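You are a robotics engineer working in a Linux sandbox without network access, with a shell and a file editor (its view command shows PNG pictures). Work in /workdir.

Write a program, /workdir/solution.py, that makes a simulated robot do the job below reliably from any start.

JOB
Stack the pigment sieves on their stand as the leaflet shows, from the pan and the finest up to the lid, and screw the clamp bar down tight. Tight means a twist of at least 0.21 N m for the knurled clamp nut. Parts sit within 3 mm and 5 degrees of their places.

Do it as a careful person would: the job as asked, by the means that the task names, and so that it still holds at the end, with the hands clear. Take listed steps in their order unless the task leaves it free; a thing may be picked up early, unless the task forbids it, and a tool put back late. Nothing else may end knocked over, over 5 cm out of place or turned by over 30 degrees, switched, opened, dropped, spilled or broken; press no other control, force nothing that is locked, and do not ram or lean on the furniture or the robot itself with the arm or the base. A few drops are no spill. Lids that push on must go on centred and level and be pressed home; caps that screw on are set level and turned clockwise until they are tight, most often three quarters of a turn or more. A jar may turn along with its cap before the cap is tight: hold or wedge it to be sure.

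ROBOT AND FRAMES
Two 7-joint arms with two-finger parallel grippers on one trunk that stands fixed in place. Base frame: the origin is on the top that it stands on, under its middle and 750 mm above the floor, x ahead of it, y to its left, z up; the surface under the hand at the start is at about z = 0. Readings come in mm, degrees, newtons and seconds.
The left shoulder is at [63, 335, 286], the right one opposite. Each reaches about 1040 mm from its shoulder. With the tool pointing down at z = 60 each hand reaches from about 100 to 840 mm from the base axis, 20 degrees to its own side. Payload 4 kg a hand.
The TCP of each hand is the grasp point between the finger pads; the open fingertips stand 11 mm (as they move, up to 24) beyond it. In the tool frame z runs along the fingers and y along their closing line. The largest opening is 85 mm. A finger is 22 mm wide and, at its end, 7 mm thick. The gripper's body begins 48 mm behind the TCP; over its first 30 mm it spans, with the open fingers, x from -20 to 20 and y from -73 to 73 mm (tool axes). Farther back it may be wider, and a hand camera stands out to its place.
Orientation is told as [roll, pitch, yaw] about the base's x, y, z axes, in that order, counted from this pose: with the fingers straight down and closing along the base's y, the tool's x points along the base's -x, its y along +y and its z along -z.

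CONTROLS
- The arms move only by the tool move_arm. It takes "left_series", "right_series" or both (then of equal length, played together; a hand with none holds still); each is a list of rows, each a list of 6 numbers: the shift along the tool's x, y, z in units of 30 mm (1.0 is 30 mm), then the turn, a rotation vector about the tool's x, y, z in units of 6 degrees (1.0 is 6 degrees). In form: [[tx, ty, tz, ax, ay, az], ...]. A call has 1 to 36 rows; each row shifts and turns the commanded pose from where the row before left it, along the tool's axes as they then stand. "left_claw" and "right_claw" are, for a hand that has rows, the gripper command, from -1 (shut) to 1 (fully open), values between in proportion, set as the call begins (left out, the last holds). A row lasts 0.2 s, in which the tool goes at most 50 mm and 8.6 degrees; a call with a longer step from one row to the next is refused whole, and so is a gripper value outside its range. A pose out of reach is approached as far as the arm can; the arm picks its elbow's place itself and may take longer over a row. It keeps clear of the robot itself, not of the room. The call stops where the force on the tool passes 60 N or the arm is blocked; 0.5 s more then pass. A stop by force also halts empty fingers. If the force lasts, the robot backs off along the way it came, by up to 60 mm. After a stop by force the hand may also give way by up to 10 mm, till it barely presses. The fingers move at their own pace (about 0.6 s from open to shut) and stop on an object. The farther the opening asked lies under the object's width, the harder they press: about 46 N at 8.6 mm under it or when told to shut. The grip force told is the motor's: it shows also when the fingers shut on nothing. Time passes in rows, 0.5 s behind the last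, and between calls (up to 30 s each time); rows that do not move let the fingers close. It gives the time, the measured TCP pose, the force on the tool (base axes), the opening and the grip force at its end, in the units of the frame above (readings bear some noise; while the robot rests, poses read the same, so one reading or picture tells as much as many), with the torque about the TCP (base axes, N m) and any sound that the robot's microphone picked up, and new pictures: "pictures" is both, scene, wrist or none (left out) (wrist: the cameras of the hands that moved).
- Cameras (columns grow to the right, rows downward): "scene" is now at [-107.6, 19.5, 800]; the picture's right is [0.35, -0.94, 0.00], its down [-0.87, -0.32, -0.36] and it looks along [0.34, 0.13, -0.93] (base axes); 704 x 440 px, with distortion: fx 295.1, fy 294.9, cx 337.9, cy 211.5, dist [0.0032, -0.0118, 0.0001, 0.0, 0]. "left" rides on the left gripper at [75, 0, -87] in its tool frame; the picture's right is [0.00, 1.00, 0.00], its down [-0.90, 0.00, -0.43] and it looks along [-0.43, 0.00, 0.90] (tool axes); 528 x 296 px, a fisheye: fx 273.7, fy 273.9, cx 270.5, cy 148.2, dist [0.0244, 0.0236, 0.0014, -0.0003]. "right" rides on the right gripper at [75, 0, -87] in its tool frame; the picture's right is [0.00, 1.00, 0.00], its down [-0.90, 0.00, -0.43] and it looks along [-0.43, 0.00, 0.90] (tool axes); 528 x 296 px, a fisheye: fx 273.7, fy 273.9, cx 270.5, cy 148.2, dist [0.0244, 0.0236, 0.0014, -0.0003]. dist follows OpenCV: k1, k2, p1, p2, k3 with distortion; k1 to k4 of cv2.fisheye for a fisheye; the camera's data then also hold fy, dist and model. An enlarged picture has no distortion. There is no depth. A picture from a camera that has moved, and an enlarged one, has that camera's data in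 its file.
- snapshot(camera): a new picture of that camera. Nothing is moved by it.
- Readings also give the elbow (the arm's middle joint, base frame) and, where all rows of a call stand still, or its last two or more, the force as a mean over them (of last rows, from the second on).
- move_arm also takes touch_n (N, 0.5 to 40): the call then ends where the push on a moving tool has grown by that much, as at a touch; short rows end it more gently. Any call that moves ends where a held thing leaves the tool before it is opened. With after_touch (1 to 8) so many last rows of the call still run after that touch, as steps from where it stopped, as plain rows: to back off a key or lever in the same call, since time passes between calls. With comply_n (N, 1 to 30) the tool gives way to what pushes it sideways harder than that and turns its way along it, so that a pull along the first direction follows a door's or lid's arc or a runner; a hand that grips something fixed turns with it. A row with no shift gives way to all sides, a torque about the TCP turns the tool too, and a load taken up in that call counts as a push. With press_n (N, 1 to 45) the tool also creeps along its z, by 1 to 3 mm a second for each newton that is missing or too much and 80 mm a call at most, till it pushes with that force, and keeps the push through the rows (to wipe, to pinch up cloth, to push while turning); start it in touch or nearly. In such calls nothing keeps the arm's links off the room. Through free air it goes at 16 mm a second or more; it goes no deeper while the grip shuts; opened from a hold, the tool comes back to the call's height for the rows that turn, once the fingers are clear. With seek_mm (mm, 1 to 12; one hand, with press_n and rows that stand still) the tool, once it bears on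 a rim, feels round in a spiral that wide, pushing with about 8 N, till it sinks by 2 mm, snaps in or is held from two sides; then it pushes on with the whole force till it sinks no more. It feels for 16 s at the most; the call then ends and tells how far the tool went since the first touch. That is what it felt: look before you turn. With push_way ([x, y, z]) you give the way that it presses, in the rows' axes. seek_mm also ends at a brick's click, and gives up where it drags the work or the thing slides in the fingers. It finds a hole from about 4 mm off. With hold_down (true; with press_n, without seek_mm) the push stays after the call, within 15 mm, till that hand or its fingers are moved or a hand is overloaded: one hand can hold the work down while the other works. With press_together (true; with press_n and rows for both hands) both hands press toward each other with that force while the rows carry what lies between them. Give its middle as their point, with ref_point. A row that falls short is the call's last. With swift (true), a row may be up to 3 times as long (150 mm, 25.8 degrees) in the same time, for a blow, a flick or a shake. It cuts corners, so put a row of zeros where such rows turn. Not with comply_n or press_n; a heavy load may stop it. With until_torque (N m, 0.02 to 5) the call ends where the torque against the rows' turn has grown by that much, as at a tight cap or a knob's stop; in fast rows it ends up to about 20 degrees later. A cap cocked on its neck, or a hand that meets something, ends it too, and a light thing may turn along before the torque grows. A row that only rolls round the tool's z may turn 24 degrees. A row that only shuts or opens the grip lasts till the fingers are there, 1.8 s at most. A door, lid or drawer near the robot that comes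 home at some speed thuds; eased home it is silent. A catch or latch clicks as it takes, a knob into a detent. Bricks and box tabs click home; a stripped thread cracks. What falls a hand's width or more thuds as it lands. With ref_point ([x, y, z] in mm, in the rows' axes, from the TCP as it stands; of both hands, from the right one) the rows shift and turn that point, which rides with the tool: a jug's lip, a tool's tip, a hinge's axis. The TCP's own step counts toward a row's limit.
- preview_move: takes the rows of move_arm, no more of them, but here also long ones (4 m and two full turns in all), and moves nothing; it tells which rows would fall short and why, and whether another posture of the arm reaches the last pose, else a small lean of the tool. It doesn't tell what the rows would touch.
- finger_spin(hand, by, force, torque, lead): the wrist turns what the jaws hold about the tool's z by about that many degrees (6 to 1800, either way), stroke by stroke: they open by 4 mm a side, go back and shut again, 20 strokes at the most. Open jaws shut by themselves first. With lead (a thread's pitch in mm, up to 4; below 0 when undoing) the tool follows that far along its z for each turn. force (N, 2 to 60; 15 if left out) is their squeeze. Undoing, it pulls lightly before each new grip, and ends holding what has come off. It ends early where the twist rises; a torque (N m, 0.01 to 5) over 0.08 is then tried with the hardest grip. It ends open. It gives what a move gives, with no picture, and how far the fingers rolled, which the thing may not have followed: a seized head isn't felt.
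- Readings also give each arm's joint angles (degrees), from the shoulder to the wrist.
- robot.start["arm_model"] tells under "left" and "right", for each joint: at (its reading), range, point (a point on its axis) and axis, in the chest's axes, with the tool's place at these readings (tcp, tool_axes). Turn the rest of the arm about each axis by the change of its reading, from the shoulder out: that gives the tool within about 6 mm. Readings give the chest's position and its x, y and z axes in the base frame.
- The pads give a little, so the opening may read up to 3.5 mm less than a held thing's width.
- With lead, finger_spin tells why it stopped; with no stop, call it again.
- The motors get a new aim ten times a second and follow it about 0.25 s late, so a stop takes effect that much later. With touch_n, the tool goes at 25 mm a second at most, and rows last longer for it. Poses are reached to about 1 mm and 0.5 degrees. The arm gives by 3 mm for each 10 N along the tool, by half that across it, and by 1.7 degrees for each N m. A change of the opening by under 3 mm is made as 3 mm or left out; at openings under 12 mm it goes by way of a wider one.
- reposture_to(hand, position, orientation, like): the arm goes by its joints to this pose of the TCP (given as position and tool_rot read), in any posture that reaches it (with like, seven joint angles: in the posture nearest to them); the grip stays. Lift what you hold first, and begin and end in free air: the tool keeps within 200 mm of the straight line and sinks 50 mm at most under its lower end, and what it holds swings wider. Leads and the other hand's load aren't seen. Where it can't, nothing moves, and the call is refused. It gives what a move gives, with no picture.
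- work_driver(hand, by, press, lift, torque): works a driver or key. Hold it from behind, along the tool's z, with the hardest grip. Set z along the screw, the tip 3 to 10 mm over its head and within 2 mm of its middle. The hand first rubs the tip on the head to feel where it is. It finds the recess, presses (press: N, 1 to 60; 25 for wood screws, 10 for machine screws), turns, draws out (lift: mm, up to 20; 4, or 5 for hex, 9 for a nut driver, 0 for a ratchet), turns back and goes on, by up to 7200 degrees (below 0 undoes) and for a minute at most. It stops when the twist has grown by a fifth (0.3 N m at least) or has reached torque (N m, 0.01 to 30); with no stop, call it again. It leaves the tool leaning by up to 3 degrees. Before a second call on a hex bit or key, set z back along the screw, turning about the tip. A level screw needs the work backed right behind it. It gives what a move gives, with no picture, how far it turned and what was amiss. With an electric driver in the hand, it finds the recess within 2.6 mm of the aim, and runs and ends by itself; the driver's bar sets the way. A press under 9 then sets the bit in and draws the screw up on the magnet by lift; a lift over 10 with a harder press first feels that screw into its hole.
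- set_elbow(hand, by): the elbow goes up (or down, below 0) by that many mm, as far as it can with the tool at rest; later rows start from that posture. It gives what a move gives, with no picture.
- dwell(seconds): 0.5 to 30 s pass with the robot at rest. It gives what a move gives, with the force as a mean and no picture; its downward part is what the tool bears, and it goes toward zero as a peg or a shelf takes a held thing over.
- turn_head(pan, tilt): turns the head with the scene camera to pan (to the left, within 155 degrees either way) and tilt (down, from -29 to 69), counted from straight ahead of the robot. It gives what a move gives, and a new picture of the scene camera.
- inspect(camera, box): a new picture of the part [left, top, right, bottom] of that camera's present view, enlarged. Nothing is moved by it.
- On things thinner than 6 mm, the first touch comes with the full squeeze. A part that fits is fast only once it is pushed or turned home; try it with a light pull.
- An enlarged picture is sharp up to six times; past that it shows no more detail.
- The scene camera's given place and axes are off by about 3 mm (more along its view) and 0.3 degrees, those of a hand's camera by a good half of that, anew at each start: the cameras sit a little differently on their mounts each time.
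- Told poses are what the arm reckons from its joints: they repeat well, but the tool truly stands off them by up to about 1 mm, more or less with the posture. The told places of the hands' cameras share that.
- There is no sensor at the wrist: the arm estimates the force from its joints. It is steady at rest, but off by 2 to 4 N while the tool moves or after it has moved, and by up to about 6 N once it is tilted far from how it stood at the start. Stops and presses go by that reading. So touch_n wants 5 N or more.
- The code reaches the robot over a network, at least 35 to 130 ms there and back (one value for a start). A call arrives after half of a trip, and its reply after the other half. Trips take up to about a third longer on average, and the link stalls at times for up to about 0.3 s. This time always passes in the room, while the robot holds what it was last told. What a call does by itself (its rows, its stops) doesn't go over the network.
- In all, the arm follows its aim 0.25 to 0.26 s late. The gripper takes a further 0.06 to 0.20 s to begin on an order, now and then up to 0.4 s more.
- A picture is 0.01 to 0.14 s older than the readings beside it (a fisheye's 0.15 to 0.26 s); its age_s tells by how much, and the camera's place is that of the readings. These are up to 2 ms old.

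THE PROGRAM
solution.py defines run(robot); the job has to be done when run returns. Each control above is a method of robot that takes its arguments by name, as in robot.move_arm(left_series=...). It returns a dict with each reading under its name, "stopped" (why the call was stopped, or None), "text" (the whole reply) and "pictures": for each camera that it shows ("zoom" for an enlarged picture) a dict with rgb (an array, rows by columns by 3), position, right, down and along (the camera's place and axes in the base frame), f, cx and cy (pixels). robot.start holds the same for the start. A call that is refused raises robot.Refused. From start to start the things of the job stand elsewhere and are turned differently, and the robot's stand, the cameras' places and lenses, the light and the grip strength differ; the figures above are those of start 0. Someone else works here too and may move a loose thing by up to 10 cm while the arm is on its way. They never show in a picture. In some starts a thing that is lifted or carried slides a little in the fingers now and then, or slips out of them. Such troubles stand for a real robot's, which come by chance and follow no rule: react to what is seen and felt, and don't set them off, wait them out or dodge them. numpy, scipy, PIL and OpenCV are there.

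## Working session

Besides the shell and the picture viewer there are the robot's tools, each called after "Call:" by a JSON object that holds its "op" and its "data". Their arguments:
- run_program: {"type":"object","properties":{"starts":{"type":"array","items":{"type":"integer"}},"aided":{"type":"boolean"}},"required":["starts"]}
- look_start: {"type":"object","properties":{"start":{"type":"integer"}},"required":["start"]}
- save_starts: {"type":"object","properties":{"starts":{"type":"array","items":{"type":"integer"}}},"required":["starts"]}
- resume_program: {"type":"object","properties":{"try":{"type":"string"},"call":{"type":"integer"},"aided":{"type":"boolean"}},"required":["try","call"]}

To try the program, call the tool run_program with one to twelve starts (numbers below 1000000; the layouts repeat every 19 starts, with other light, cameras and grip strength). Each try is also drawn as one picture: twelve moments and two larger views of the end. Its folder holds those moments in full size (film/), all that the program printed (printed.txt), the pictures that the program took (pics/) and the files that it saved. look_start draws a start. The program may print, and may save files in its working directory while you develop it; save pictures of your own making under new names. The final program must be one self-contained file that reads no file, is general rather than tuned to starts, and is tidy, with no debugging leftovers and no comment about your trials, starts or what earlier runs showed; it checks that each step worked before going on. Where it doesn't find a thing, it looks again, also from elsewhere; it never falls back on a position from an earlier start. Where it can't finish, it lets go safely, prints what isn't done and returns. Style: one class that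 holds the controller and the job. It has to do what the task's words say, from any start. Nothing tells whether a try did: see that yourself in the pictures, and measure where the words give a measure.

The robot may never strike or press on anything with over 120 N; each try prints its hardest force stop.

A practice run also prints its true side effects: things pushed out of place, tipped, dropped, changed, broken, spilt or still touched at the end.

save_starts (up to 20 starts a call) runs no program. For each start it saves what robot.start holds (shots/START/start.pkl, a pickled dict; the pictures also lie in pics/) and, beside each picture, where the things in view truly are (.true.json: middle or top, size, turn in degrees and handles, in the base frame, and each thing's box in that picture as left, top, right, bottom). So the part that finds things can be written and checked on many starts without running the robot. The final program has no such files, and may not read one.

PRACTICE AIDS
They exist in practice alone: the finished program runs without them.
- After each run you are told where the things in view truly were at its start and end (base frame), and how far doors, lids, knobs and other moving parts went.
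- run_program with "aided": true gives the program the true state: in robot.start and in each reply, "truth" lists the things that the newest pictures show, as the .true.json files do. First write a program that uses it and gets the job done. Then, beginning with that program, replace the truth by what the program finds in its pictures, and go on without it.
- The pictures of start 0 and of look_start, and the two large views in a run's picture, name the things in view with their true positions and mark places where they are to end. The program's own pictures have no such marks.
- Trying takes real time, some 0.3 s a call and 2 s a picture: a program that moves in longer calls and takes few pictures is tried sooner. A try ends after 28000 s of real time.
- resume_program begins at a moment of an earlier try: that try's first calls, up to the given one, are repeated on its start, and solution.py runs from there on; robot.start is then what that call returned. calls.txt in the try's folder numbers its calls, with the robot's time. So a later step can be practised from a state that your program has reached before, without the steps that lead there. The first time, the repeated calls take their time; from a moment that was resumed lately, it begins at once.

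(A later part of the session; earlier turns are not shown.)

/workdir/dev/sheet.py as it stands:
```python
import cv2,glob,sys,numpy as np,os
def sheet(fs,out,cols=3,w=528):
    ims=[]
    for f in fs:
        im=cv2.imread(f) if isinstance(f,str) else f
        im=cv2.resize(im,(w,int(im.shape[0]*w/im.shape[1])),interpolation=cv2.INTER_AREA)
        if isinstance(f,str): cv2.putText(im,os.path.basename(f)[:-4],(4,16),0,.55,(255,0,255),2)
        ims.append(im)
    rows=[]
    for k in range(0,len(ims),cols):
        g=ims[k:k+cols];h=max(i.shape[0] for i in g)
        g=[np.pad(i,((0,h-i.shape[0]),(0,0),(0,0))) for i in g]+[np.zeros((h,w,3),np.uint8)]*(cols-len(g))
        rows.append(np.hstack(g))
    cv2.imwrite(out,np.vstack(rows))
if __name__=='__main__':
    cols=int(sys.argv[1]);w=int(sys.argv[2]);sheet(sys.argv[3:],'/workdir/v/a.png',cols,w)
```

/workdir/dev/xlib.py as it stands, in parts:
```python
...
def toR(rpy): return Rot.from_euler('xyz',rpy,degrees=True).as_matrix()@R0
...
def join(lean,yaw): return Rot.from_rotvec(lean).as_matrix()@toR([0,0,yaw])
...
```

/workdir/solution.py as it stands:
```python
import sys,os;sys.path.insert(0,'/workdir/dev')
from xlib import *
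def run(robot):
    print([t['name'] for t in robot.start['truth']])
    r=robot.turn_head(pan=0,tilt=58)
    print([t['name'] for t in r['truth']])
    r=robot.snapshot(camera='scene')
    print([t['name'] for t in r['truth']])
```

View /workdir/v/a.png

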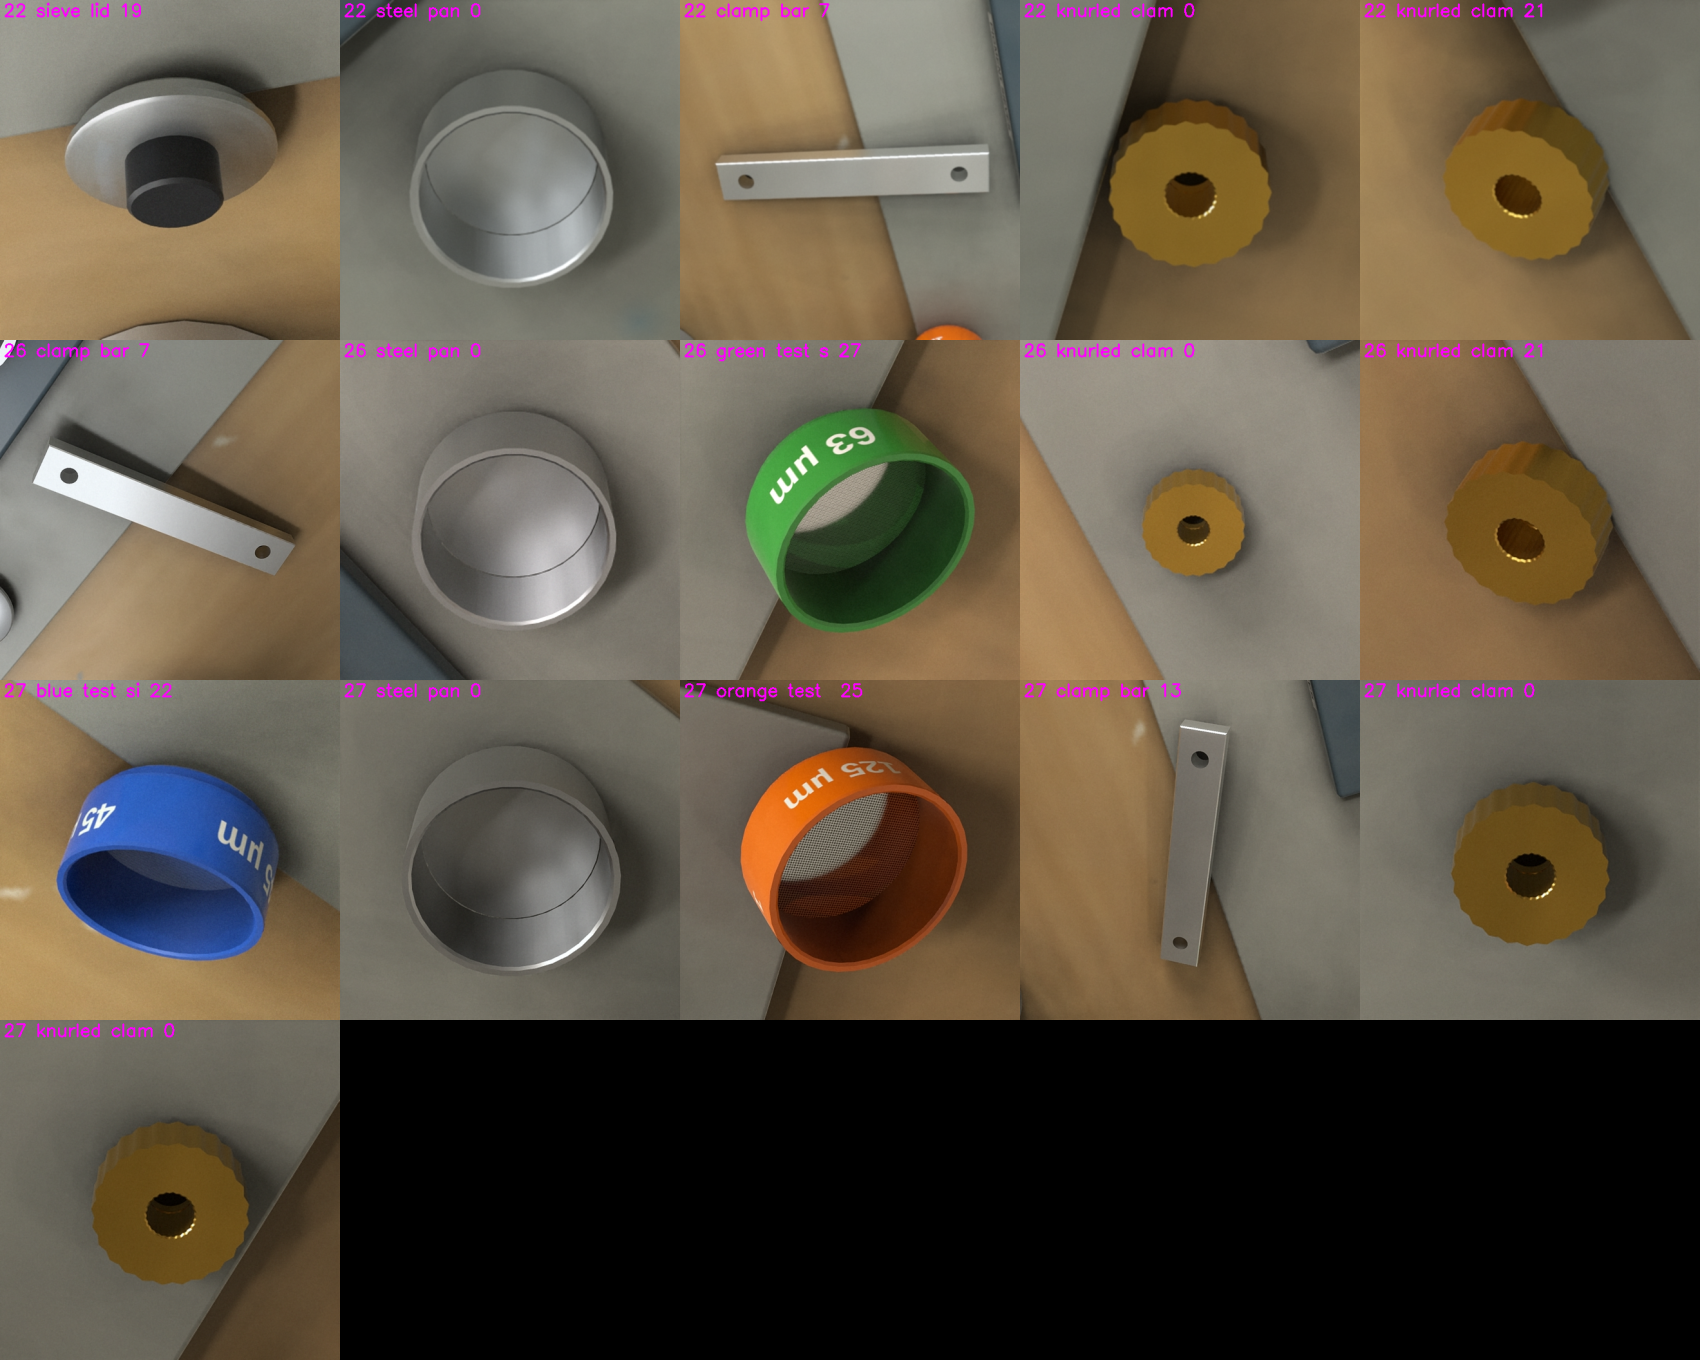

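View /workdir/v/b.png

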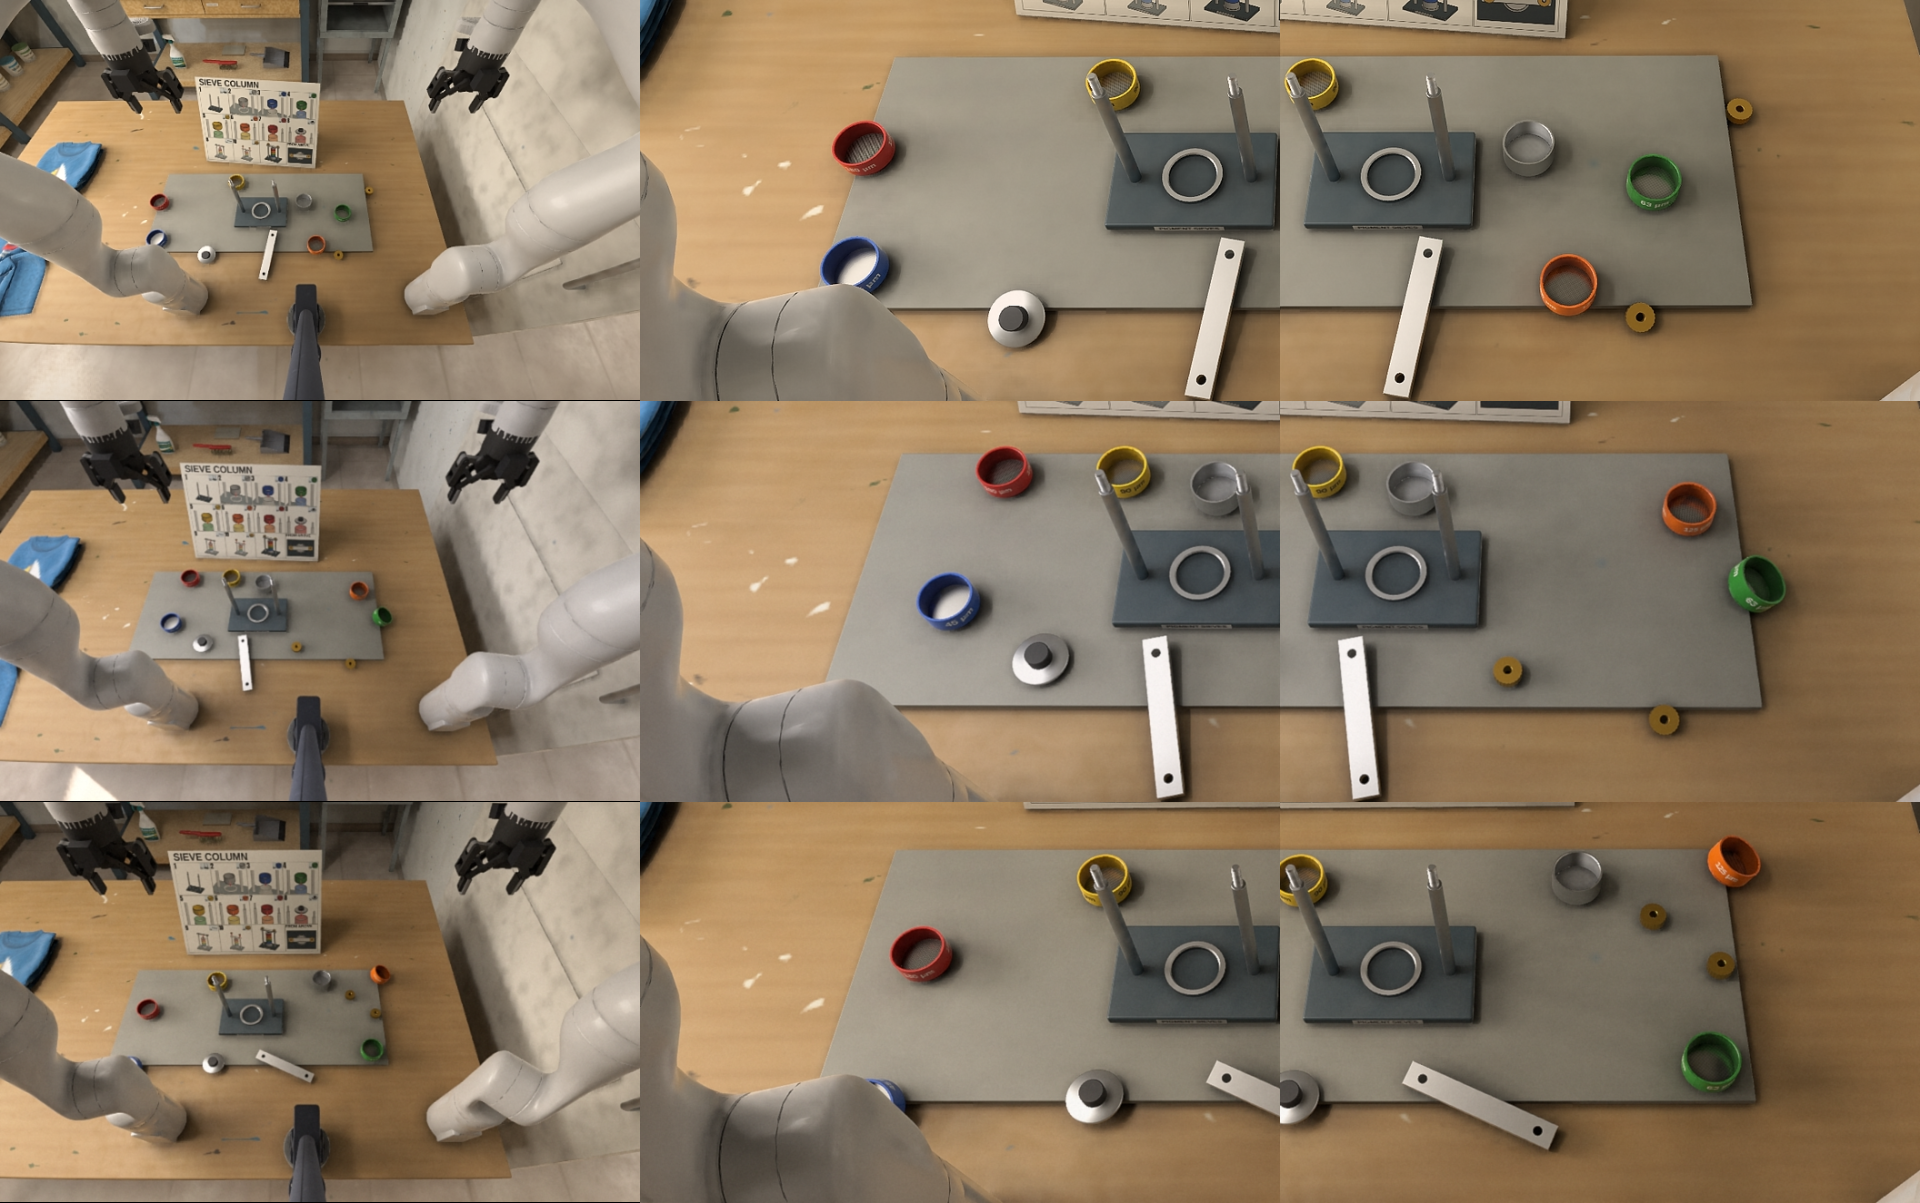

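```bash
cd /workdir && python3 - <<'E'
import pickle,sys,numpy as np
sys.path.insert(0,'dev')
from xlib import *
for s in range(0,19,2):
    d=pickle.load(open(f'shots/{s}/start.pkl','rb'))
    o=[]
    for h in ('left','right'):
        c=d['pictures'][h];R=toR(d[h+'_tool_rot']);p=np.array(d[h+'_position'])
        o.append((c.get('model'),c['f'],c['rgb'].shape[:2],np.round(R.T@(np.array(c['position'])-p),1).tolist(),np.round(R.T@np.array(c['along']),3).tolist()))
    c=d['pictures']['scene'];print(s,o[0],o[1][:3],c.get('model'),c['f'],c['position'],c['rgb'].shape)
print(d.keys())
d=pickle.load(open('runs/010_start22/log.pkl','rb'))
for e in d['log'][:5]:print(e['tag'],{k:v for k,v in e['pic'].items() if k!='rgb'})
E
ls runs/006_start12 runs/008_start12; cat runs/006_start12/solution.py | head -60
```

```text
0 ('fisheye', 273.7, (296, 528), [75.0, 0.4, -87.3], [-0.43, -0.0, 0.903]) ('fisheye', 273.7, (296, 528)) radial 295.1 [-107.6   19.5  800. ] (440, 704, 3)
2 ('fisheye', 273.7, (296, 528), [74.6, -0.2, -86.9], [-0.432, -0.001, 0.902]) ('fisheye', 273.7, (296, 528)) radial 364.2 [-86.9   6.9 817.1] (440, 704, 3)
4 ('fisheye', 273.7, (296, 528), [75.7, -0.2, -86.9], [-0.431, -0.001, 0.903]) ('fisheye', 273.7, (296, 528)) radial 304.3 [-98.6  -6.5 804.7] (440, 704, 3)
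6 ('fisheye', 273.7, (296, 528), [74.9, 0.0, -87.2], [-0.431, -0.001, 0.902]) ('fisheye', 273.7, (296, 528)) radial 338.2 [-86.4  -0.9 817.3] (440, 704, 3)
8 ('fisheye', 273.7, (296, 528), [74.7, 0.3, -87.3], [-0.431, 0.0, 0.903]) ('fisheye', 273.7, (296, 528)) radial 312.4 [-109.8   24.6  799.9] (440, 704, 3)
10 ('fisheye', 273.7, (296, 528), [75.0, -0.4, -87.0], [-0.43, -0.0, 0.903]) ('fisheye', 273.7, (296, 528)) radial 326.9 [-86.3  -9.6 818.2] (440, 704, 3)
12 ('fisheye', 273.7, (296, 528), [74.6, 0.3, -87.3], [-0.43, 0.0, 0.903]) ('fisheye', 273.7, (296, 528)) radial 325.9 [-85.9  -2.8 818. ] (440, 704, 3)
14 ('fisheye', 273.7, (296, 528), [75.1, 0.6, -87.0], [-0.429, -0.0, 0.903]) ('fisheye', 273.7, (296, 528)) radial 300.0 [-105.7   13.9  800. ] (440, 704, 3)
16 ('fisheye', 273.7, (296, 528), [74.6, -0.0, -87.1], [-0.43, 0.0, 0.903]) ('fisheye', 273.7, (296, 528)) radial 323.4 [-93.7 -22.6 813.1] (440, 704, 3)
18 ('fisheye', 273.7, (296, 528), [75.5, 0.3, -87.2], [-0.429, -0.0, 0.903]) ('fisheye', 273.7, (296, 528)) radial 300.0 [-104.8    8.7  800. ] (440, 704, 3)
dict_keys(['stopped', 'text', 'time', 'left_position', 'left_tool_rot', 'left_wrist_force', 'left_ft_torque', 'left_finger_gap', 'left_gripper_force', 'left_joint angles', 'left_elbow', 'right_position', 'right_tool_rot', 'right_wrist_force', 'right_ft_torque', 'right_finger_gap', 'right_gripper_force', 'right_joint angles', 'right_elbow', 'chest position', 'chest axes', 'head pan, tilt', 'pictures', 'arm_model'])
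scene {'position': array([-91.2,   0. , 811.7]), 'right': array([ 0.0011, -1.    ,  0.    ]), 'down': array([-0.8485, -0.0009, -0.5293]), 'along': array([ 5.293e-01,  6.000e-04, -8.485e-01]), 'f': 293.6, 'cx': 337.9, 'cy': 211.5, 'fy': 293.5, 'dist': array([ 0.0032, -0.0118,  0.0001,  0.    ,  0.    ]), 'model': 'radial', 'age_s': 0.029}
scenezoom {'position': array([-91.1,   0. , 811.7]), 'right': array([ 0.001, -1.   ,  0.   ]), 'down': array([-0.8484, -0.0009, -0.5293]), 'along': array([ 5.293e-01,  5.000e-04, -8.484e-01]), 'f': 949.9, 'cx': 771.8, 'cy': 128.0, 'age_s': 0.043}
scenezoom {'position': array([-91.1,   0. , 811.7]), 'right': array([ 0.001, -1.   ,  0.   ]), 'down': array([-0.8484, -0.0009, -0.5293]), 'along': array([ 5.293e-01,  5.000e-04, -8.484e-01]), 'f': 946.2, 'cx': 285.5, 'cy': 127.3, 'age_s': 0.023}
calib {'position': array([404.4, 150.5, 366.4]), 'right': array([ 0.0027, -1.    , -0.0024]), 'down': array([-0.9026, -0.0036,  0.4306]), 'along': array([-0.4306,  0.001 , -0.9026]), 'f': 487.8, 'cx': 261.3, 'cy': 326.8, 'age_s': 0.209}
calib {'position': array([316.8,  75.3, 367.3]), 'right': array([-9.848e-01,  1.735e-01,  6.000e-04]), 'down': array([0.1568, 0.8886, 0.431 ]), 'along': array([ 0.0743,  0.4246, -0.9023]), 'f': 490.1, 'cx': 265.0, 'cy': 327.1, 'age_s': 0.207}
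runs/006_start12:
calls.txt
film
film.png
pics
printed.txt
solution.py

runs/008_start12:
calls.txt
film
film.png
pics
printed.txt
solution.py
import sys,os;sys.path.insert(0,'/workdir/dev')
from xlib import *
def run(robot):
    x=X(robot);T={t['name']:t for t in robot.start['truth']}
    S=np.array(T['sieve stand']['centre'][:2])
    park={'left':[400,340,380],'right':[400,-340,380]}
    for h in park: x.go(h,park[h],toR([0,0,180]))
    top=31
    for name,hgt,w in (('steel pan',26,54),('blue test sieve',22,54),('green test sieve',22,54),('yellow test sieve',22,54),('orange test sieve',22,54),('red test sieve',22,54),('sieve lid',16,24)):
        t=T[name];h='left' if t['centre'][1]>S[1] else 'right';c=np.array(t['centre']);depth=13 if w>30 else 10
        z=t['foot_top_z'][1]-depth+tipz(w)
        R=toR([0,0,180])
        x.go(h,[c[0],c[1],280],R,gap=w+14)
        x.go(h,[c[0],c[1],z+70],R,pictures='wrist');x.zoom(h,c,45)
        x.go(h,[c[0],c[1],z],R,step=20);x.grip(h,0)
        x.go(h,[c[0],c[1],280],R)
        R=toR([0,0,180+(-28 if h=='left' else 28)])
        x.go(h,[S[0],S[1],280],R)
        top+=hgt;z=top-depth+tipz(w)
        x.go(h,[S[0],S[1],z+30],R,step=25,pictures='wrist');x.zoom(h,[S[0],S[1],top],65)
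        x.go(h,[S[0],S[1],z+9],R)
        print('expect z',z)
        r=x.go(h,[S[0],S[1],z-3],R,step=2,touch_n=8);print(extra(r))
        x.grip(h,w+10)
        x.go(h,[S[0],S[1],z+50],R,pictures='wrist');x.zoom(h,[S[0],S[1],top],50)
        print(x.tru(name))
        x.go(h,[S[0],S[1],280],R);x.go(h,park[h],toR([0,0,180]))
    t=T['clamp bar'];c=np.array(t['centre']);h='right';R=toR([0,0,t['yaw']]);z=23-9+tipz(24)
    x.go(h,[c[0],c[1],280],R,gap=40);x.go(h,[c[0],c[1],z+100],R,pictures='wrist');x.zoom(h,c,90)
    x.go(h,[c[0],c[1],z],R,step=20);x.grip(h,0);x.go(h,[c[0],c[1],280],R)
    R=toR([0,0,270]);x.go(h,[S[0],S[1],280],R);z=196-9+tipz(24)
    x.go(h,[S[0],S[1],z+34],R,pictures='wrist');x.zoom(h,[S[0],S[1],220],80)
    print('expect z',z)
    r=x.go(h,[S[0],S[1],z-3],R,step=2,touch_n=8);print(extra(r))
    x.grip(h,36);x.go(h,[S[0],S[1],300],R,pictures='wrist');x.zoom(h,[S[0],S[1],196],80);print(x.tru('bar'))
    x.go(h,park[h],toR([0,0,180]))
```

```bash
cd /workdir && python3 - <<'E'
import pickle,sys,numpy as np
sys.path.insert(0,'dev')
from xlib import *
np.set_printoptions(precision=2,suppress=True,linewidth=200)
for s in (22,):
  d=pickle.load(open(f'runs/010_start{s}/log.pkl','rb'))
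  for e in d['log']:
    if e['hand']:
        p,R=e['tool'];c=e['pic'];A=np.array([c['right'],c['down'],c['along']])
        print(e['tag'],e['hand'],R.T@(c['position']-p),Rot.from_matrix((A@R).T@CAMR).as_rotvec(degrees=True),p)
E
python3 dev/sheet.py 4 420 $(ls runs/006_start12/pics/*zoom.png | sed -n '2p;3p;5p;6p;17p;20p;21p;23p;24p') $(ls runs/008_start12/pics/*zoom.png | tail -3)
```

```text
calib left [ 74.9    0.58 -87.2 ] [ 0.04 -0.01 -0.06] [329.5 151.1 279.2]
calib left [ 75.87   0.13 -86.8 ] [-0.03 -0.03 -0.01] [330.1 150.  280.5]
calib left [ 74.41  -0.12 -87.03] [ 0.09  0.07 -0.11] [330.4 149.9 280.8]
top left [ 74.87   0.81 -87.15] [ 0.06 -0.04 -0.01] [299.4 349.8 380.8]
hover left [ 75.14   0.32 -87.51] [ 0.02 -0.02 -0.02] [227.6 296.5 121.4]
close left [ 75.12   0.32 -87.6 ] [ 0.02 -0.02 -0.02] [227.6 296.5 121.4]
calib right [ 74.6   0.4 -88. ] [ 0.03  0.03 -0.05] [330.5 150.1 280.6]
calib right [ 74.93  -0.26 -88.2 ] [-0.03  0.07 -0.08] [329.7 149.9 280.3]
calib right [ 75.25   0.04 -87.8 ] [-0.05  0.02 -0.05] [329.3 149.5 280.1]
top right [ 75.16  -0.03 -88.03] [ 0.05 -0.02 -0.07] [300.4 -49.4 380.5]
hover right [ 74.87   0.12 -88.08] [ 0.08 -0.03 -0.06] [410.8  65.1 256.3]
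close right [ 74.87   0.12 -88.08] [ 0.08 -0.03 -0.06] [410.8  65.1 256.3]
hover right [ 75.04   0.1  -88.1 ] [ 0.07  0.02 -0.08] [218.3 -13.3 137.4]
hover right [ 75.08   0.01 -88.06] [ 0.04  0.03 -0.07] [204.3 188.7 243.5]
close right [ 75.08   0.01 -88.06] [ 0.04  0.03 -0.07] [204.3 188.7 243.5]
hover right [ 74.95   0.3  -87.8 ] [ 0.06  0.01 -0.03] [ 437.7 -220.1  119.2]
close right [ 74.95   0.3  -87.8 ] [ 0.06  0.01 -0.04] [ 437.7 -220.1  119.2]
hover right [ 75.05   0.02 -87.63] [ 0.03  0.02 -0.06] [192.3 -82.6 121.3]
close right [ 75.05   0.02 -87.73] [ 0.03  0.02 -0.06] [192.3 -82.6 121.3]
```

View /workdir/v/a.png

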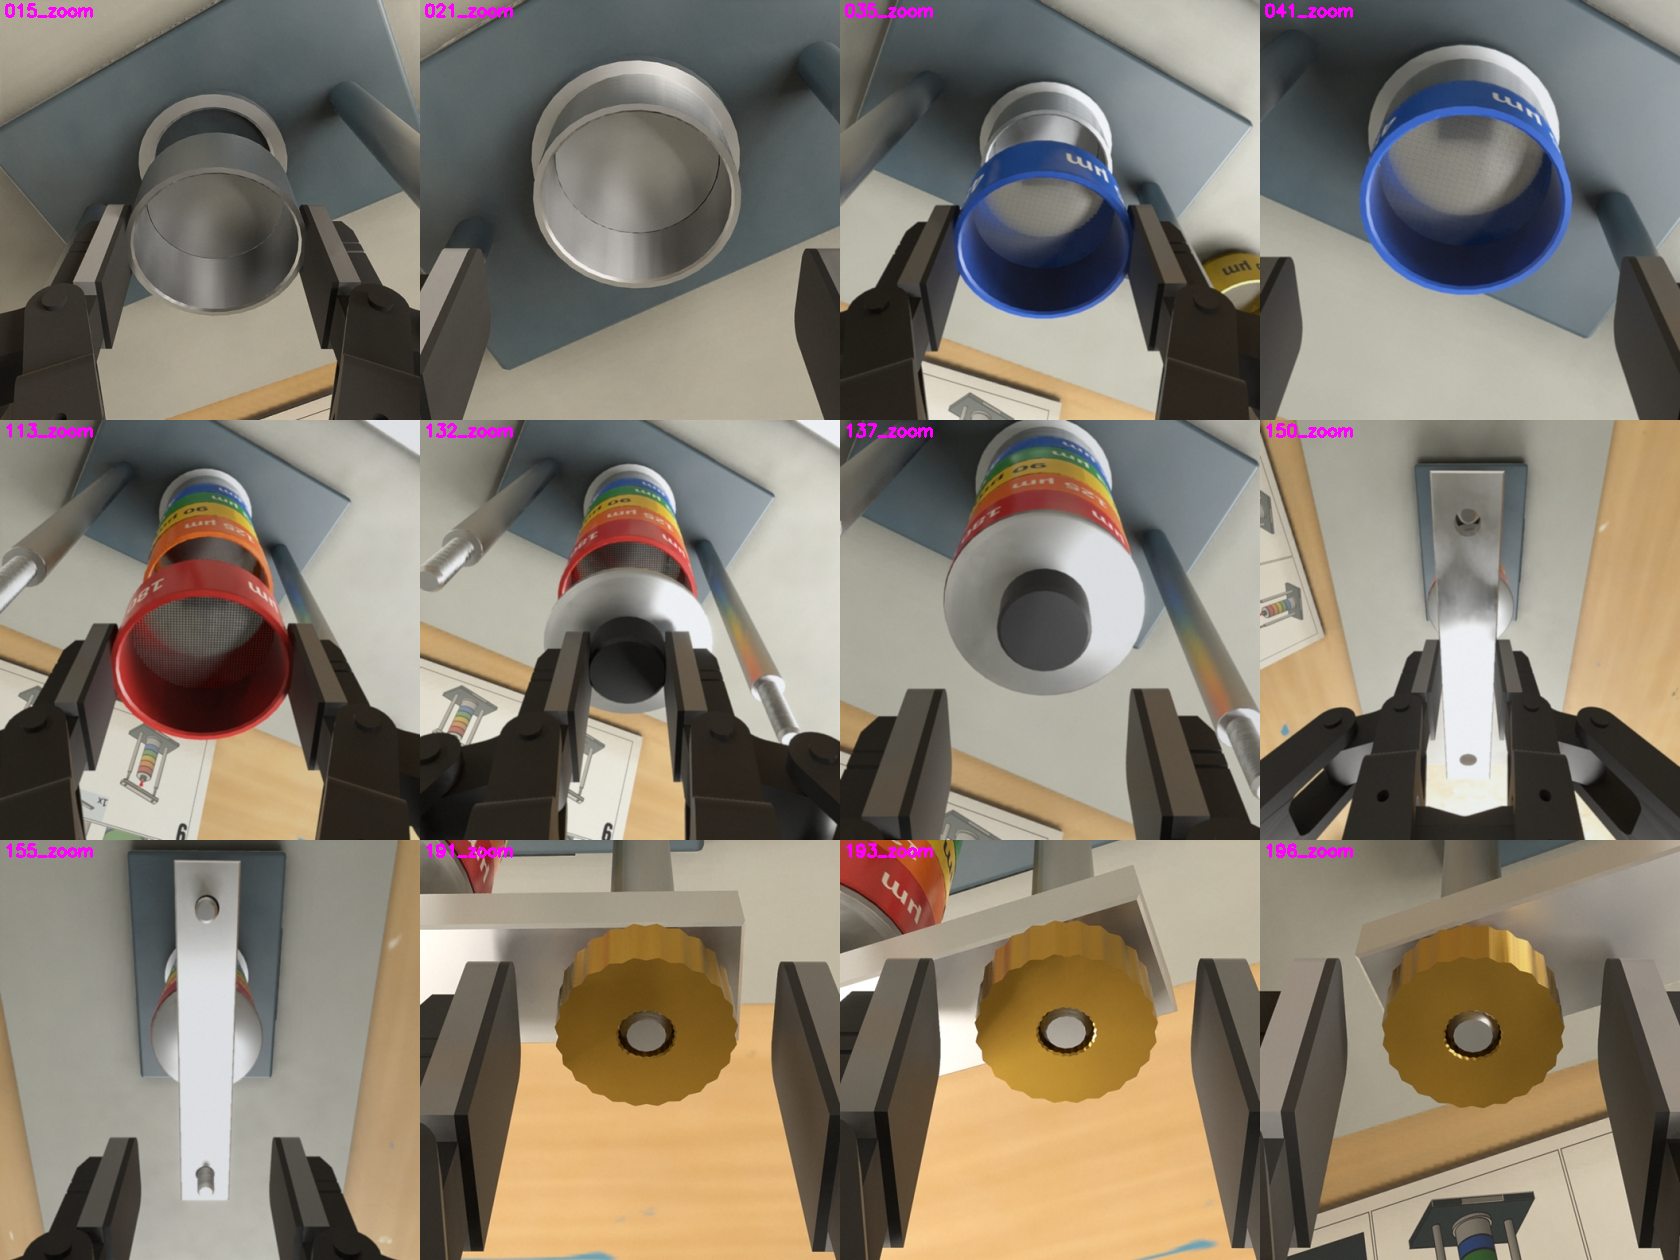

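```bash
mkdir -p /workdir/src && cd /workdir && cat > src/a_head.py <<'E'
"""Stack the pigment sieves on their stand and screw the clamp bar down.

Lengths are in mm and angles in degrees. A pose is a 4 x 4 matrix in the base frame. A shape is
a tuple of tubes and boxes, and a body is a pair of a shape and a pose. The same shapes serve to
find things by their edges in the pictures and to keep the hands clear of them.
"""
from collections import namedtuple
from functools import lru_cache
from types import SimpleNamespace

import cv2
import numpy as np
from scipy.ndimage import map_coordinates, maximum_filter
from scipy.optimize import least_squares
from scipy.spatial.transform import Rotation

# ------------------------------------------------------------------------------------ shapes

Solid = namedtuple("Solid", "round a b low high x y")
Fit = namedtuple("Fit", "score pose")


def tube(outer, inner, low, high, x=0.0, y=0.0):
    return Solid(True, outer, inner, low, high, x, y)


def box(half_x, half_y, low, high, x=0.0, y=0.0):
    return Solid(False, half_x, half_y, low, high, x, y)


POST_X = 60.0
SIEVE = (tube(27, 24.7, -8, 14), tube(24, 0, -14, -8))
PAN = (tube(27, 24.7, -10, 16), tube(24, 0, -16, -10))
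LID = (tube(27, 0, -5, -2), tube(24, 0, -11, -5), tube(12, 0, -2, 11))
BAR = (box(76, 12, -6, 6), tube(4.65, 0, 6, 6, -POST_X), tube(4.65, 0, 6, 6, POST_X))
NUT = (tube(13.6, 4.5, -7, 7),)
STAND = (box(85, 55, 11, 25), tube(31, 24.7, 25, 31),
         tube(6.5, 0, 25, 184, -POST_X), tube(6.5, 0, 25, 184, POST_X),
         tube(4, 0, 184, 209, -POST_X), tube(4, 0, 184, 209, POST_X))
BOARD = (box(360, 150, 0, 11),)
E
cat > src/b_geom.py <<'E'

# ---------------------------------------------------------------------------------- geometry


def shift(x=0.0, y=0.0, z=0.0):
    pose = np.eye(4)
    pose[:3, 3] = x, y, z
    return pose


def turn(x=0.0, y=0.0, z=0.0):
    """The turn by this rotation vector."""
    pose = np.eye(4)
    pose[:3, :3] = Rotation.from_rotvec([x, y, z], degrees=True).as_matrix()
    return pose


def inverse(pose):
    return np.linalg.inv(pose)


def apply(pose, points):
    return np.asarray(points, float) @ pose[:3, :3].T + pose[:3, 3]


def moved_to(pose, position):
    return shift(*(position - pose[:3, 3])) @ pose


def rotation_vector(pose):
    return Rotation.from_matrix(pose[:3, :3]).as_rotvec(degrees=True)


def tilt_of(pose):
    """The angle between a pose's z and the z of the frame that it is given in."""
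    return np.degrees(np.arccos(np.clip(pose[2, 2], -1, 1)))


def heading(vector):
    return np.degrees(np.arctan2(vector[1], vector[0]))


def wrapped(angle):
    return (angle + 180) % 360 - 180


def hidden(points, eye, body, margin):
    """Which points the body, grown by the margin, hides from the eye."""
    shape, pose = body
    back = inverse(pose)
    origin = apply(back, eye)
    rays = apply(back, points) - origin
    rays[np.abs(rays) < 1e-6] = 1e-6
    hit = np.zeros(len(points), bool)
    for solid in shape:
        centre = np.array([solid.x, solid.y, (solid.low + solid.high) / 2]) - origin
        half = np.array([solid.a, solid.a if solid.round else solid.b,
                         (solid.high - solid.low) / 2]) + margin
        middle, spread = centre / rays, half / np.abs(rays)
        enter = np.maximum((middle - spread).max(1), 0)
        leave = np.minimum((middle + spread).min(1), 1)
        through = enter < leave
        if solid.round:
            flat = rays[:, :2]
            nearest = np.clip(flat @ centre[:2] / (flat ** 2).sum(1), enter, leave)
            radii = np.linalg.norm(np.stack([nearest, enter, leave])[..., None] * flat - centre[:2],
                                   axis=2)
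            through &= (radii[0] < solid.a + margin) & (radii.max(0) > solid.b - margin * (solid.b > 0))
        hit |= through
    return hit


def segment(start, end, step):
    """Points along a straight edge, each with the edge's direction."""
    start, way = np.array(start, float), np.subtract(end, start)
    length = np.linalg.norm(way)
    count = int(round(length / step))
    shares = (np.arange(count)[:, None] + 0.5) / max(count, 1)
    return np.hstack([start + shares * way, np.tile(way / max(length, 1e-9), (count, 1))])


@lru_cache(maxsize=None)
def creases(shape, step):
    """Points along the rims and edges of a shape, each with the edge's direction."""
    edges = []
    for solid in shape:
        centre = np.array([solid.x, solid.y, 0, 0, 0, 0])
        for z in (solid.low, solid.high):
            if solid.round:
                for radius in filter(None, (solid.a, solid.b)):
                    angles = np.linspace(0, 2 * np.pi, max(12, int(6.3 * radius / step)), False)
                    cos, sin = np.cos(angles), np.sin(angles)
                    edges.append(centre + np.c_[radius * cos, radius * sin, z + 0 * cos,
                                                -sin, cos, 0 * cos])
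            else:
                corners = [(solid.a, solid.b), (-solid.a, solid.b), (-solid.a, -solid.b),
                           (solid.a, -solid.b)]
                for this, other in zip(corners, corners[1:] + corners[:1]):
                    edges.append(centre + segment((*this, z), (*other, z), step))
                    edges.append(centre + segment((*this, solid.low), (*this, z), step))
    return np.vstack(edges)


def outline(body, eye, step):
    """Points and directions of the edges and contours that a body shows to the eye."""
    shape, pose = body
    local_eye = apply(inverse(pose), eye)
    edges = [creases(shape, step)]
    for solid in shape:
        toward = local_eye[:2] - (solid.x, solid.y)
        distance = np.linalg.norm(toward)
        if solid.round and distance > solid.a:
            for side in (-1, 1):
                angle = np.arctan2(toward[1], toward[0]) + side * np.arccos(solid.a / distance)
                spot = solid.x + solid.a * np.cos(angle), solid.y + solid.a * np.sin(angle)
                pace = step / np.sin(np.arctan2(distance, abs(local_eye[2] - solid.high)))
                edges.append(segment((*spot, solid.low), (*spot, solid.high), pace))
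    edges = np.vstack(edges)
    points = apply(pose, edges[:, :3])
    shown = ~hidden(points, eye, body, -0.1)
    return points[shown], edges[shown, 3:] @ pose[:3, :3].T
E
cat > src/c_vision.py <<'E'

# ------------------------------------------------------------------------------------ vision


def camera_pose(picture):
    pose = shift(*picture["position"])
    axes = np.column_stack([picture["right"], picture["down"], picture["along"]])
    pose[:3, :3] = Rotation.from_matrix(axes).as_matrix()
    return pose


def make_view(picture, correction=np.eye(4)):
    """An enlarged picture with its camera, whose given pose is corrected in its own frame."""
    pose = camera_pose(picture) @ correction
    return SimpleNamespace(rgb=np.asarray(picture["rgb"], np.float32), pose=pose, eye=pose[:3, 3],
                           back=inverse(pose), f=picture["f"], fields={},
                           middle=np.array([picture["cx"], picture["cy"]]))


def project(view, points):
    local = apply(view.back, points)
    return view.middle + view.f * local[..., :2] / np.maximum(local[..., 2:], 1)


def lift(view, pixels, height):
    """Where the rays through these pixels meet a level plane."""
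    rays = np.c_[(pixels - view.middle) / view.f, np.ones(len(pixels))] @ view.pose[:3, :3].T
    return view.eye + rays * (height - view.eye[2]) / np.minimum(rays[:, 2:], -1e-3)


def pixels_per_mm(view, point):
    return view.f / max(apply(view.back, point)[2], 1)


def in_picture(view, pixels):
    return np.all((pixels > 2) & (pixels < np.array(view.rgb.shape[1::-1]) - 3), axis=-1)


def edge_field(view, blur):
    """Each pixel's edge as a complex number: its contrast squared, at twice its angle."""
    blur = max(1.0, round(2 * blur) / 2)
    if blur not in view.fields:
        tones = cv2.GaussianBlur(np.log(view.rgb + 20), (0, 0), blur)
        down, right = np.gradient(tones, axis=(0, 1))
        field = ((right + 1j * down) ** 2).mean(2) * blur ** 2
        view.fields[blur] = (field / (np.abs(field) + 0.012 ** 2)).astype(np.complex64), field
    return view.fields[blur]


def image_edges(view, body, step, screens):
    """The edge points of a body that no screen hides, their pixels and their normals there."""
    points, ways = outline(body, view.eye, step)
    for screen in screens:
        shown = ~hidden(points, view.eye, screen, 0.5)
        points, ways = points[shown], ways[shown]
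    pixels = project(view, points)
    along = project(view, points + 0.1 * ways) - pixels
    normals = along[:, ::-1] * (1, -1) / (np.linalg.norm(along, axis=1, keepdims=True) + 1e-9)
    return points, pixels, normals


def slide(view, body, reach, screens=()):
    """Slides a body level by up to the reach, to where its edges agree best with the picture."""
    pose = body[1]
    centre = pose[:3, 3]
    scale = pixels_per_mm(view, centre)
    pace = max(1.5, 1.2 / scale)
    field = edge_field(view, 0.7 * pace * scale)[0]
    _, pixels, normals = image_edges(view, body, 5.0, screens)
    steps = pace * np.arange(-(reach // pace), reach // pace + 1)
    moves = np.stack(np.meshgrid(steps, steps, [0.0]), -1).reshape(-1, 3)
    offsets = project(view, centre + moves) - project(view, centre)
    columns, rows = (np.clip(np.rint(offsets[:, k, None] + pixels[:, k]).astype(int), 0, size - 1)
                     for k, size in enumerate(field.shape[::-1]))
    expected = ((normals[:, 0] - 1j * normals[:, 1]) ** 2).astype(np.complex64)
    scores = (field[rows, columns] @ expected).real / max(len(pixels), 20)
    best = np.argmax(scores)
    return Fit(scores[best], shift(*moves[best]) @ pose)


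def edge_offsets(view, pixels, normals, window, blur):
    """How far along each normal the picture has an edge, and how sure that is."""
    soft, field = edge_field(view, blur)
    steps = np.linspace(-2.5, 2.5, 31) * window
    spots = (pixels[:, None] + steps[:, None] * normals[:, None]).T[::-1]
    expected = (normals[:, 0] - 1j * normals[:, 1]) ** 2
    profile = (map_coordinates(field, spots, order=1) * expected).real.T
    strength = (map_coordinates(soft, spots, order=1) * expected).real.T[:, 1:-1]
    before, here, after = profile[:, :-2], profile[:, 1:-1], profile[:, 2:]
    peak = (here > before) & (here >= after) & (strength > 0)
    bend = np.minimum(before - 2 * here + after, -1e-12)
    places = steps[1:-1] + np.clip(0.5 * (before - after) / bend, -1, 1) * (steps[1] - steps[0])
    weights = peak * strength ** 2 * np.exp(-0.5 * (places / window) ** 2)
    return (weights * places).sum(1) / (weights.sum(1) + 1e-9), weights.max(1)


def refine(view, body, slack=(10, 10, 10, 15, 15, 15), screens=(), windows=(2.0, 1.0, 0.5, 0.25)):
    """Fits a body's pose to the edges in a picture.

    The slack tells how far the pose may be off along and about the base's axes, the windows how
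    far from its edges the picture is searched, round by round.
    """
    shape, pose = body
    stiffness = np.diag(1 / np.array(slack, float) ** 2)
    scale = pixels_per_mm(view, pose[:3, 3])
    travelled, sure = np.zeros(6), np.zeros(1)
    for window in np.repeat(windows, 3):
        window = max(window * scale, 1.0)
        points, pixels, normals = image_edges(view, (shape, pose), 2.0, screens)
        shown = in_picture(view, pixels)
        if shown.sum() < 20:
            return Fit(0.0, pose)
        points, pixels, normals = points[shown], pixels[shown], normals[shown]
        offsets, sure = edge_offsets(view, pixels, normals, window, window / 3)
        pull = np.stack([((project(view, points + axis) - pixels) * normals).sum(1)
                         for axis in np.eye(3)], 1)
        jacobian = np.c_[pull, np.radians(np.cross(points - pose[:3, 3], pull))]
        weighted = jacobian.T * sure / (1.5 * window) ** 2
        step = np.linalg.solve(weighted @ jacobian + stiffness,
                               weighted @ offsets - stiffness @ travelled)
        travelled += step
        pose = moved_to(turn(*step[3:]) @ pose, pose[:3, 3] + step[:3])
    return Fit(sure.mean(), pose)
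E
cat > dev/build.py <<'E'
import glob
def text(): return ''.join(open(f).read() for f in sorted(glob.glob('/workdir/src/*.py')))
if __name__=='__main__':
    open('/workdir/dev/core.py','w').write(text())
E
cat > dev/vis.py <<'E'
import sys,pickle,time;sys.path.insert(0,'/workdir/dev')
import build;open('/workdir/dev/core.py','w').write(build.text())
import core
from core import *
from sheet import sheet
np.set_printoptions(precision=2,suppress=True,linewidth=200)
def draw(view,bodies,screens=(),im=None,col=(255,0,255),up=1,step=2.0):
    if im is None:
        im=np.ascontiguousarray(view.rgb[:,:,::-1].astype(np.uint8))
        if up!=1: im=cv2.resize(im,None,fx=up,fy=up,interpolation=cv2.INTER_CUBIC)
    for b in bodies:
        _,px,_=image_edges(view,b,step,screens)
        for u in (px+.5)*up-.5:
            if abs(u).max()<5000: cv2.circle(im,(int(u[0]*16),int(u[1]*16)),16,col,-1,cv2.LINE_AA,4)
    return im
def label(im,s,y=22): cv2.putText(im,s,(5,y),0,.7,(0,0,0),4);cv2.putText(im,s,(5,y),0,.7,(255,255,255),1);return im
def shape_of(n): return core.PAN if 'pan' in n else core.LID if 'lid' in n else core.BAR if 'bar' in n else core.NUT if 'nut' in n else core.STAND if 'stand' in n else core.SIEVE
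def tilts(*ts):
    return [np.eye(4)]+[turn(t*np.cos(a),t*np.sin(a)) for t in ts for a in np.linspace(0,2*np.pi,12,False)]
E
cat > /tmp/t1.py <<'E'
import sys;sys.path.insert(0,'/workdir/dev')
from vis import *
ims=[]
for s in (22,26,27):
    d=pickle.load(open(f'/workdir/runs/010_start{s}/log.pkl','rb'))
    for e in d['log']:
        if e['tag']=='close':
            t=e['thing'];v=make_view(e['pic']);sh=shape_of(t['name']);t0=time.time()
            H=[shift(*t['centre'])@T@turn(0,0,t['yaw']+y) for T in tilts(12,24) for y in ((-4,0,4) if sh is BAR else (0,))]
            c=sorted((slide(v,(sh,T),12) for T in H),key=lambda f:-f.score)[:3];t1=time.time()
            F=[refine(v,(sh,f.pose)) for f in c];b=max(F,key=lambda f:f.score)
            print(s,t['name'][:12],np.array([f.score for f in c]),np.array([f.score for f in F]),b.pose[:3,3]-t['centre'],round(tilt_of(b.pose),1),t['tilt'],round(t1-t0,2),round(time.time()-t1,2))
            ims.append(label(draw(v,[(sh,b.pose)]),f'{s} {b.score:.2f}'))
sheet(ims,'/workdir/v/a.png',4,480)
E
python3 /tmp/t1.py
```

```text
22 sieve lid [0.81 0.79 0.77] [0.62 0.5  0.61] [ 2.38 -0.95  1.23] 18.2 19 0.06 0.15
22 steel pan [0.66 0.65 0.59] [0.3 0.7 0.7] [-0.92 -1.03  0.16] 0.3 0 0.05 0.14
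22 clamp bar [0.97 0.93 0.91] [0.7  0.79 0.65] [-0.76 -1.69 -1.04] 5.7 7 0.09 0.13
22 knurled clam [0.93 0.92 0.87] [0.34 0.33 0.51] [-0.71  0.14  2.37] 1.2 0 0.04 0.11
22 knurled clam [0.87 0.85 0.84] [0.37 0.39 0.38] [-2.86 -3.76 -6.51] 17.4 21 0.04 0.12
26 clamp bar [0.9  0.87 0.85] [0.84 0.84 0.84] [ 0.86  0.13 -0.89] 4.6 7 0.09 0.12
26 steel pan [0.67 0.62 0.6 ] [0.7  0.27 0.26] [-0.38 -1.02  0.86] 0.3 0 0.04 0.14
26 green test s [0.86 0.73 0.71] [0.59 0.2  0.23] [-0.38 -1.11  1.67] 26.5 27 0.04 0.14
26 knurled clam [0.94 0.93 0.91] [0.36 0.45 0.46] [-0.9  -2.55 -0.98] 4.7 0 0.04 0.07
26 knurled clam [0.91 0.88 0.85] [0.38 0.38 0.39] [-2.7  -5.03 -7.18] 15.1 21 0.03 0.09
27 blue test si [0.93 0.73 0.69] [0.63 0.4  0.27] [-3.42 -3.3  -1.77] 21.1 22 0.04 0.13
27 steel pan [0.62 0.57 0.51] [0.68 0.29 0.68] [-1.69 -1.5  -2.59] 0.8 0 0.04 0.13
27 orange test  [0.92 0.75 0.74] [0.64 0.26 0.2 ] [-2.05 -0.43 -0.87] 24.5 25 0.04 0.13
27 clamp bar [0.85 0.78 0.75] [0.82 0.82 0.82] [-1.01 -3.73 -3.73] 6.7 13 0.08 0.11
27 knurled clam [0.94 0.9  0.89] [0.35 0.48 0.49] [-2.47 -1.85 -2.57] 3.2 0 0.03 0.1
27 knurled clam [0.94 0.92 0.89] [0.35 0.51 0.33] [-2.59 -1.26 -2.11] 2.8 0 0.03 0.09
```

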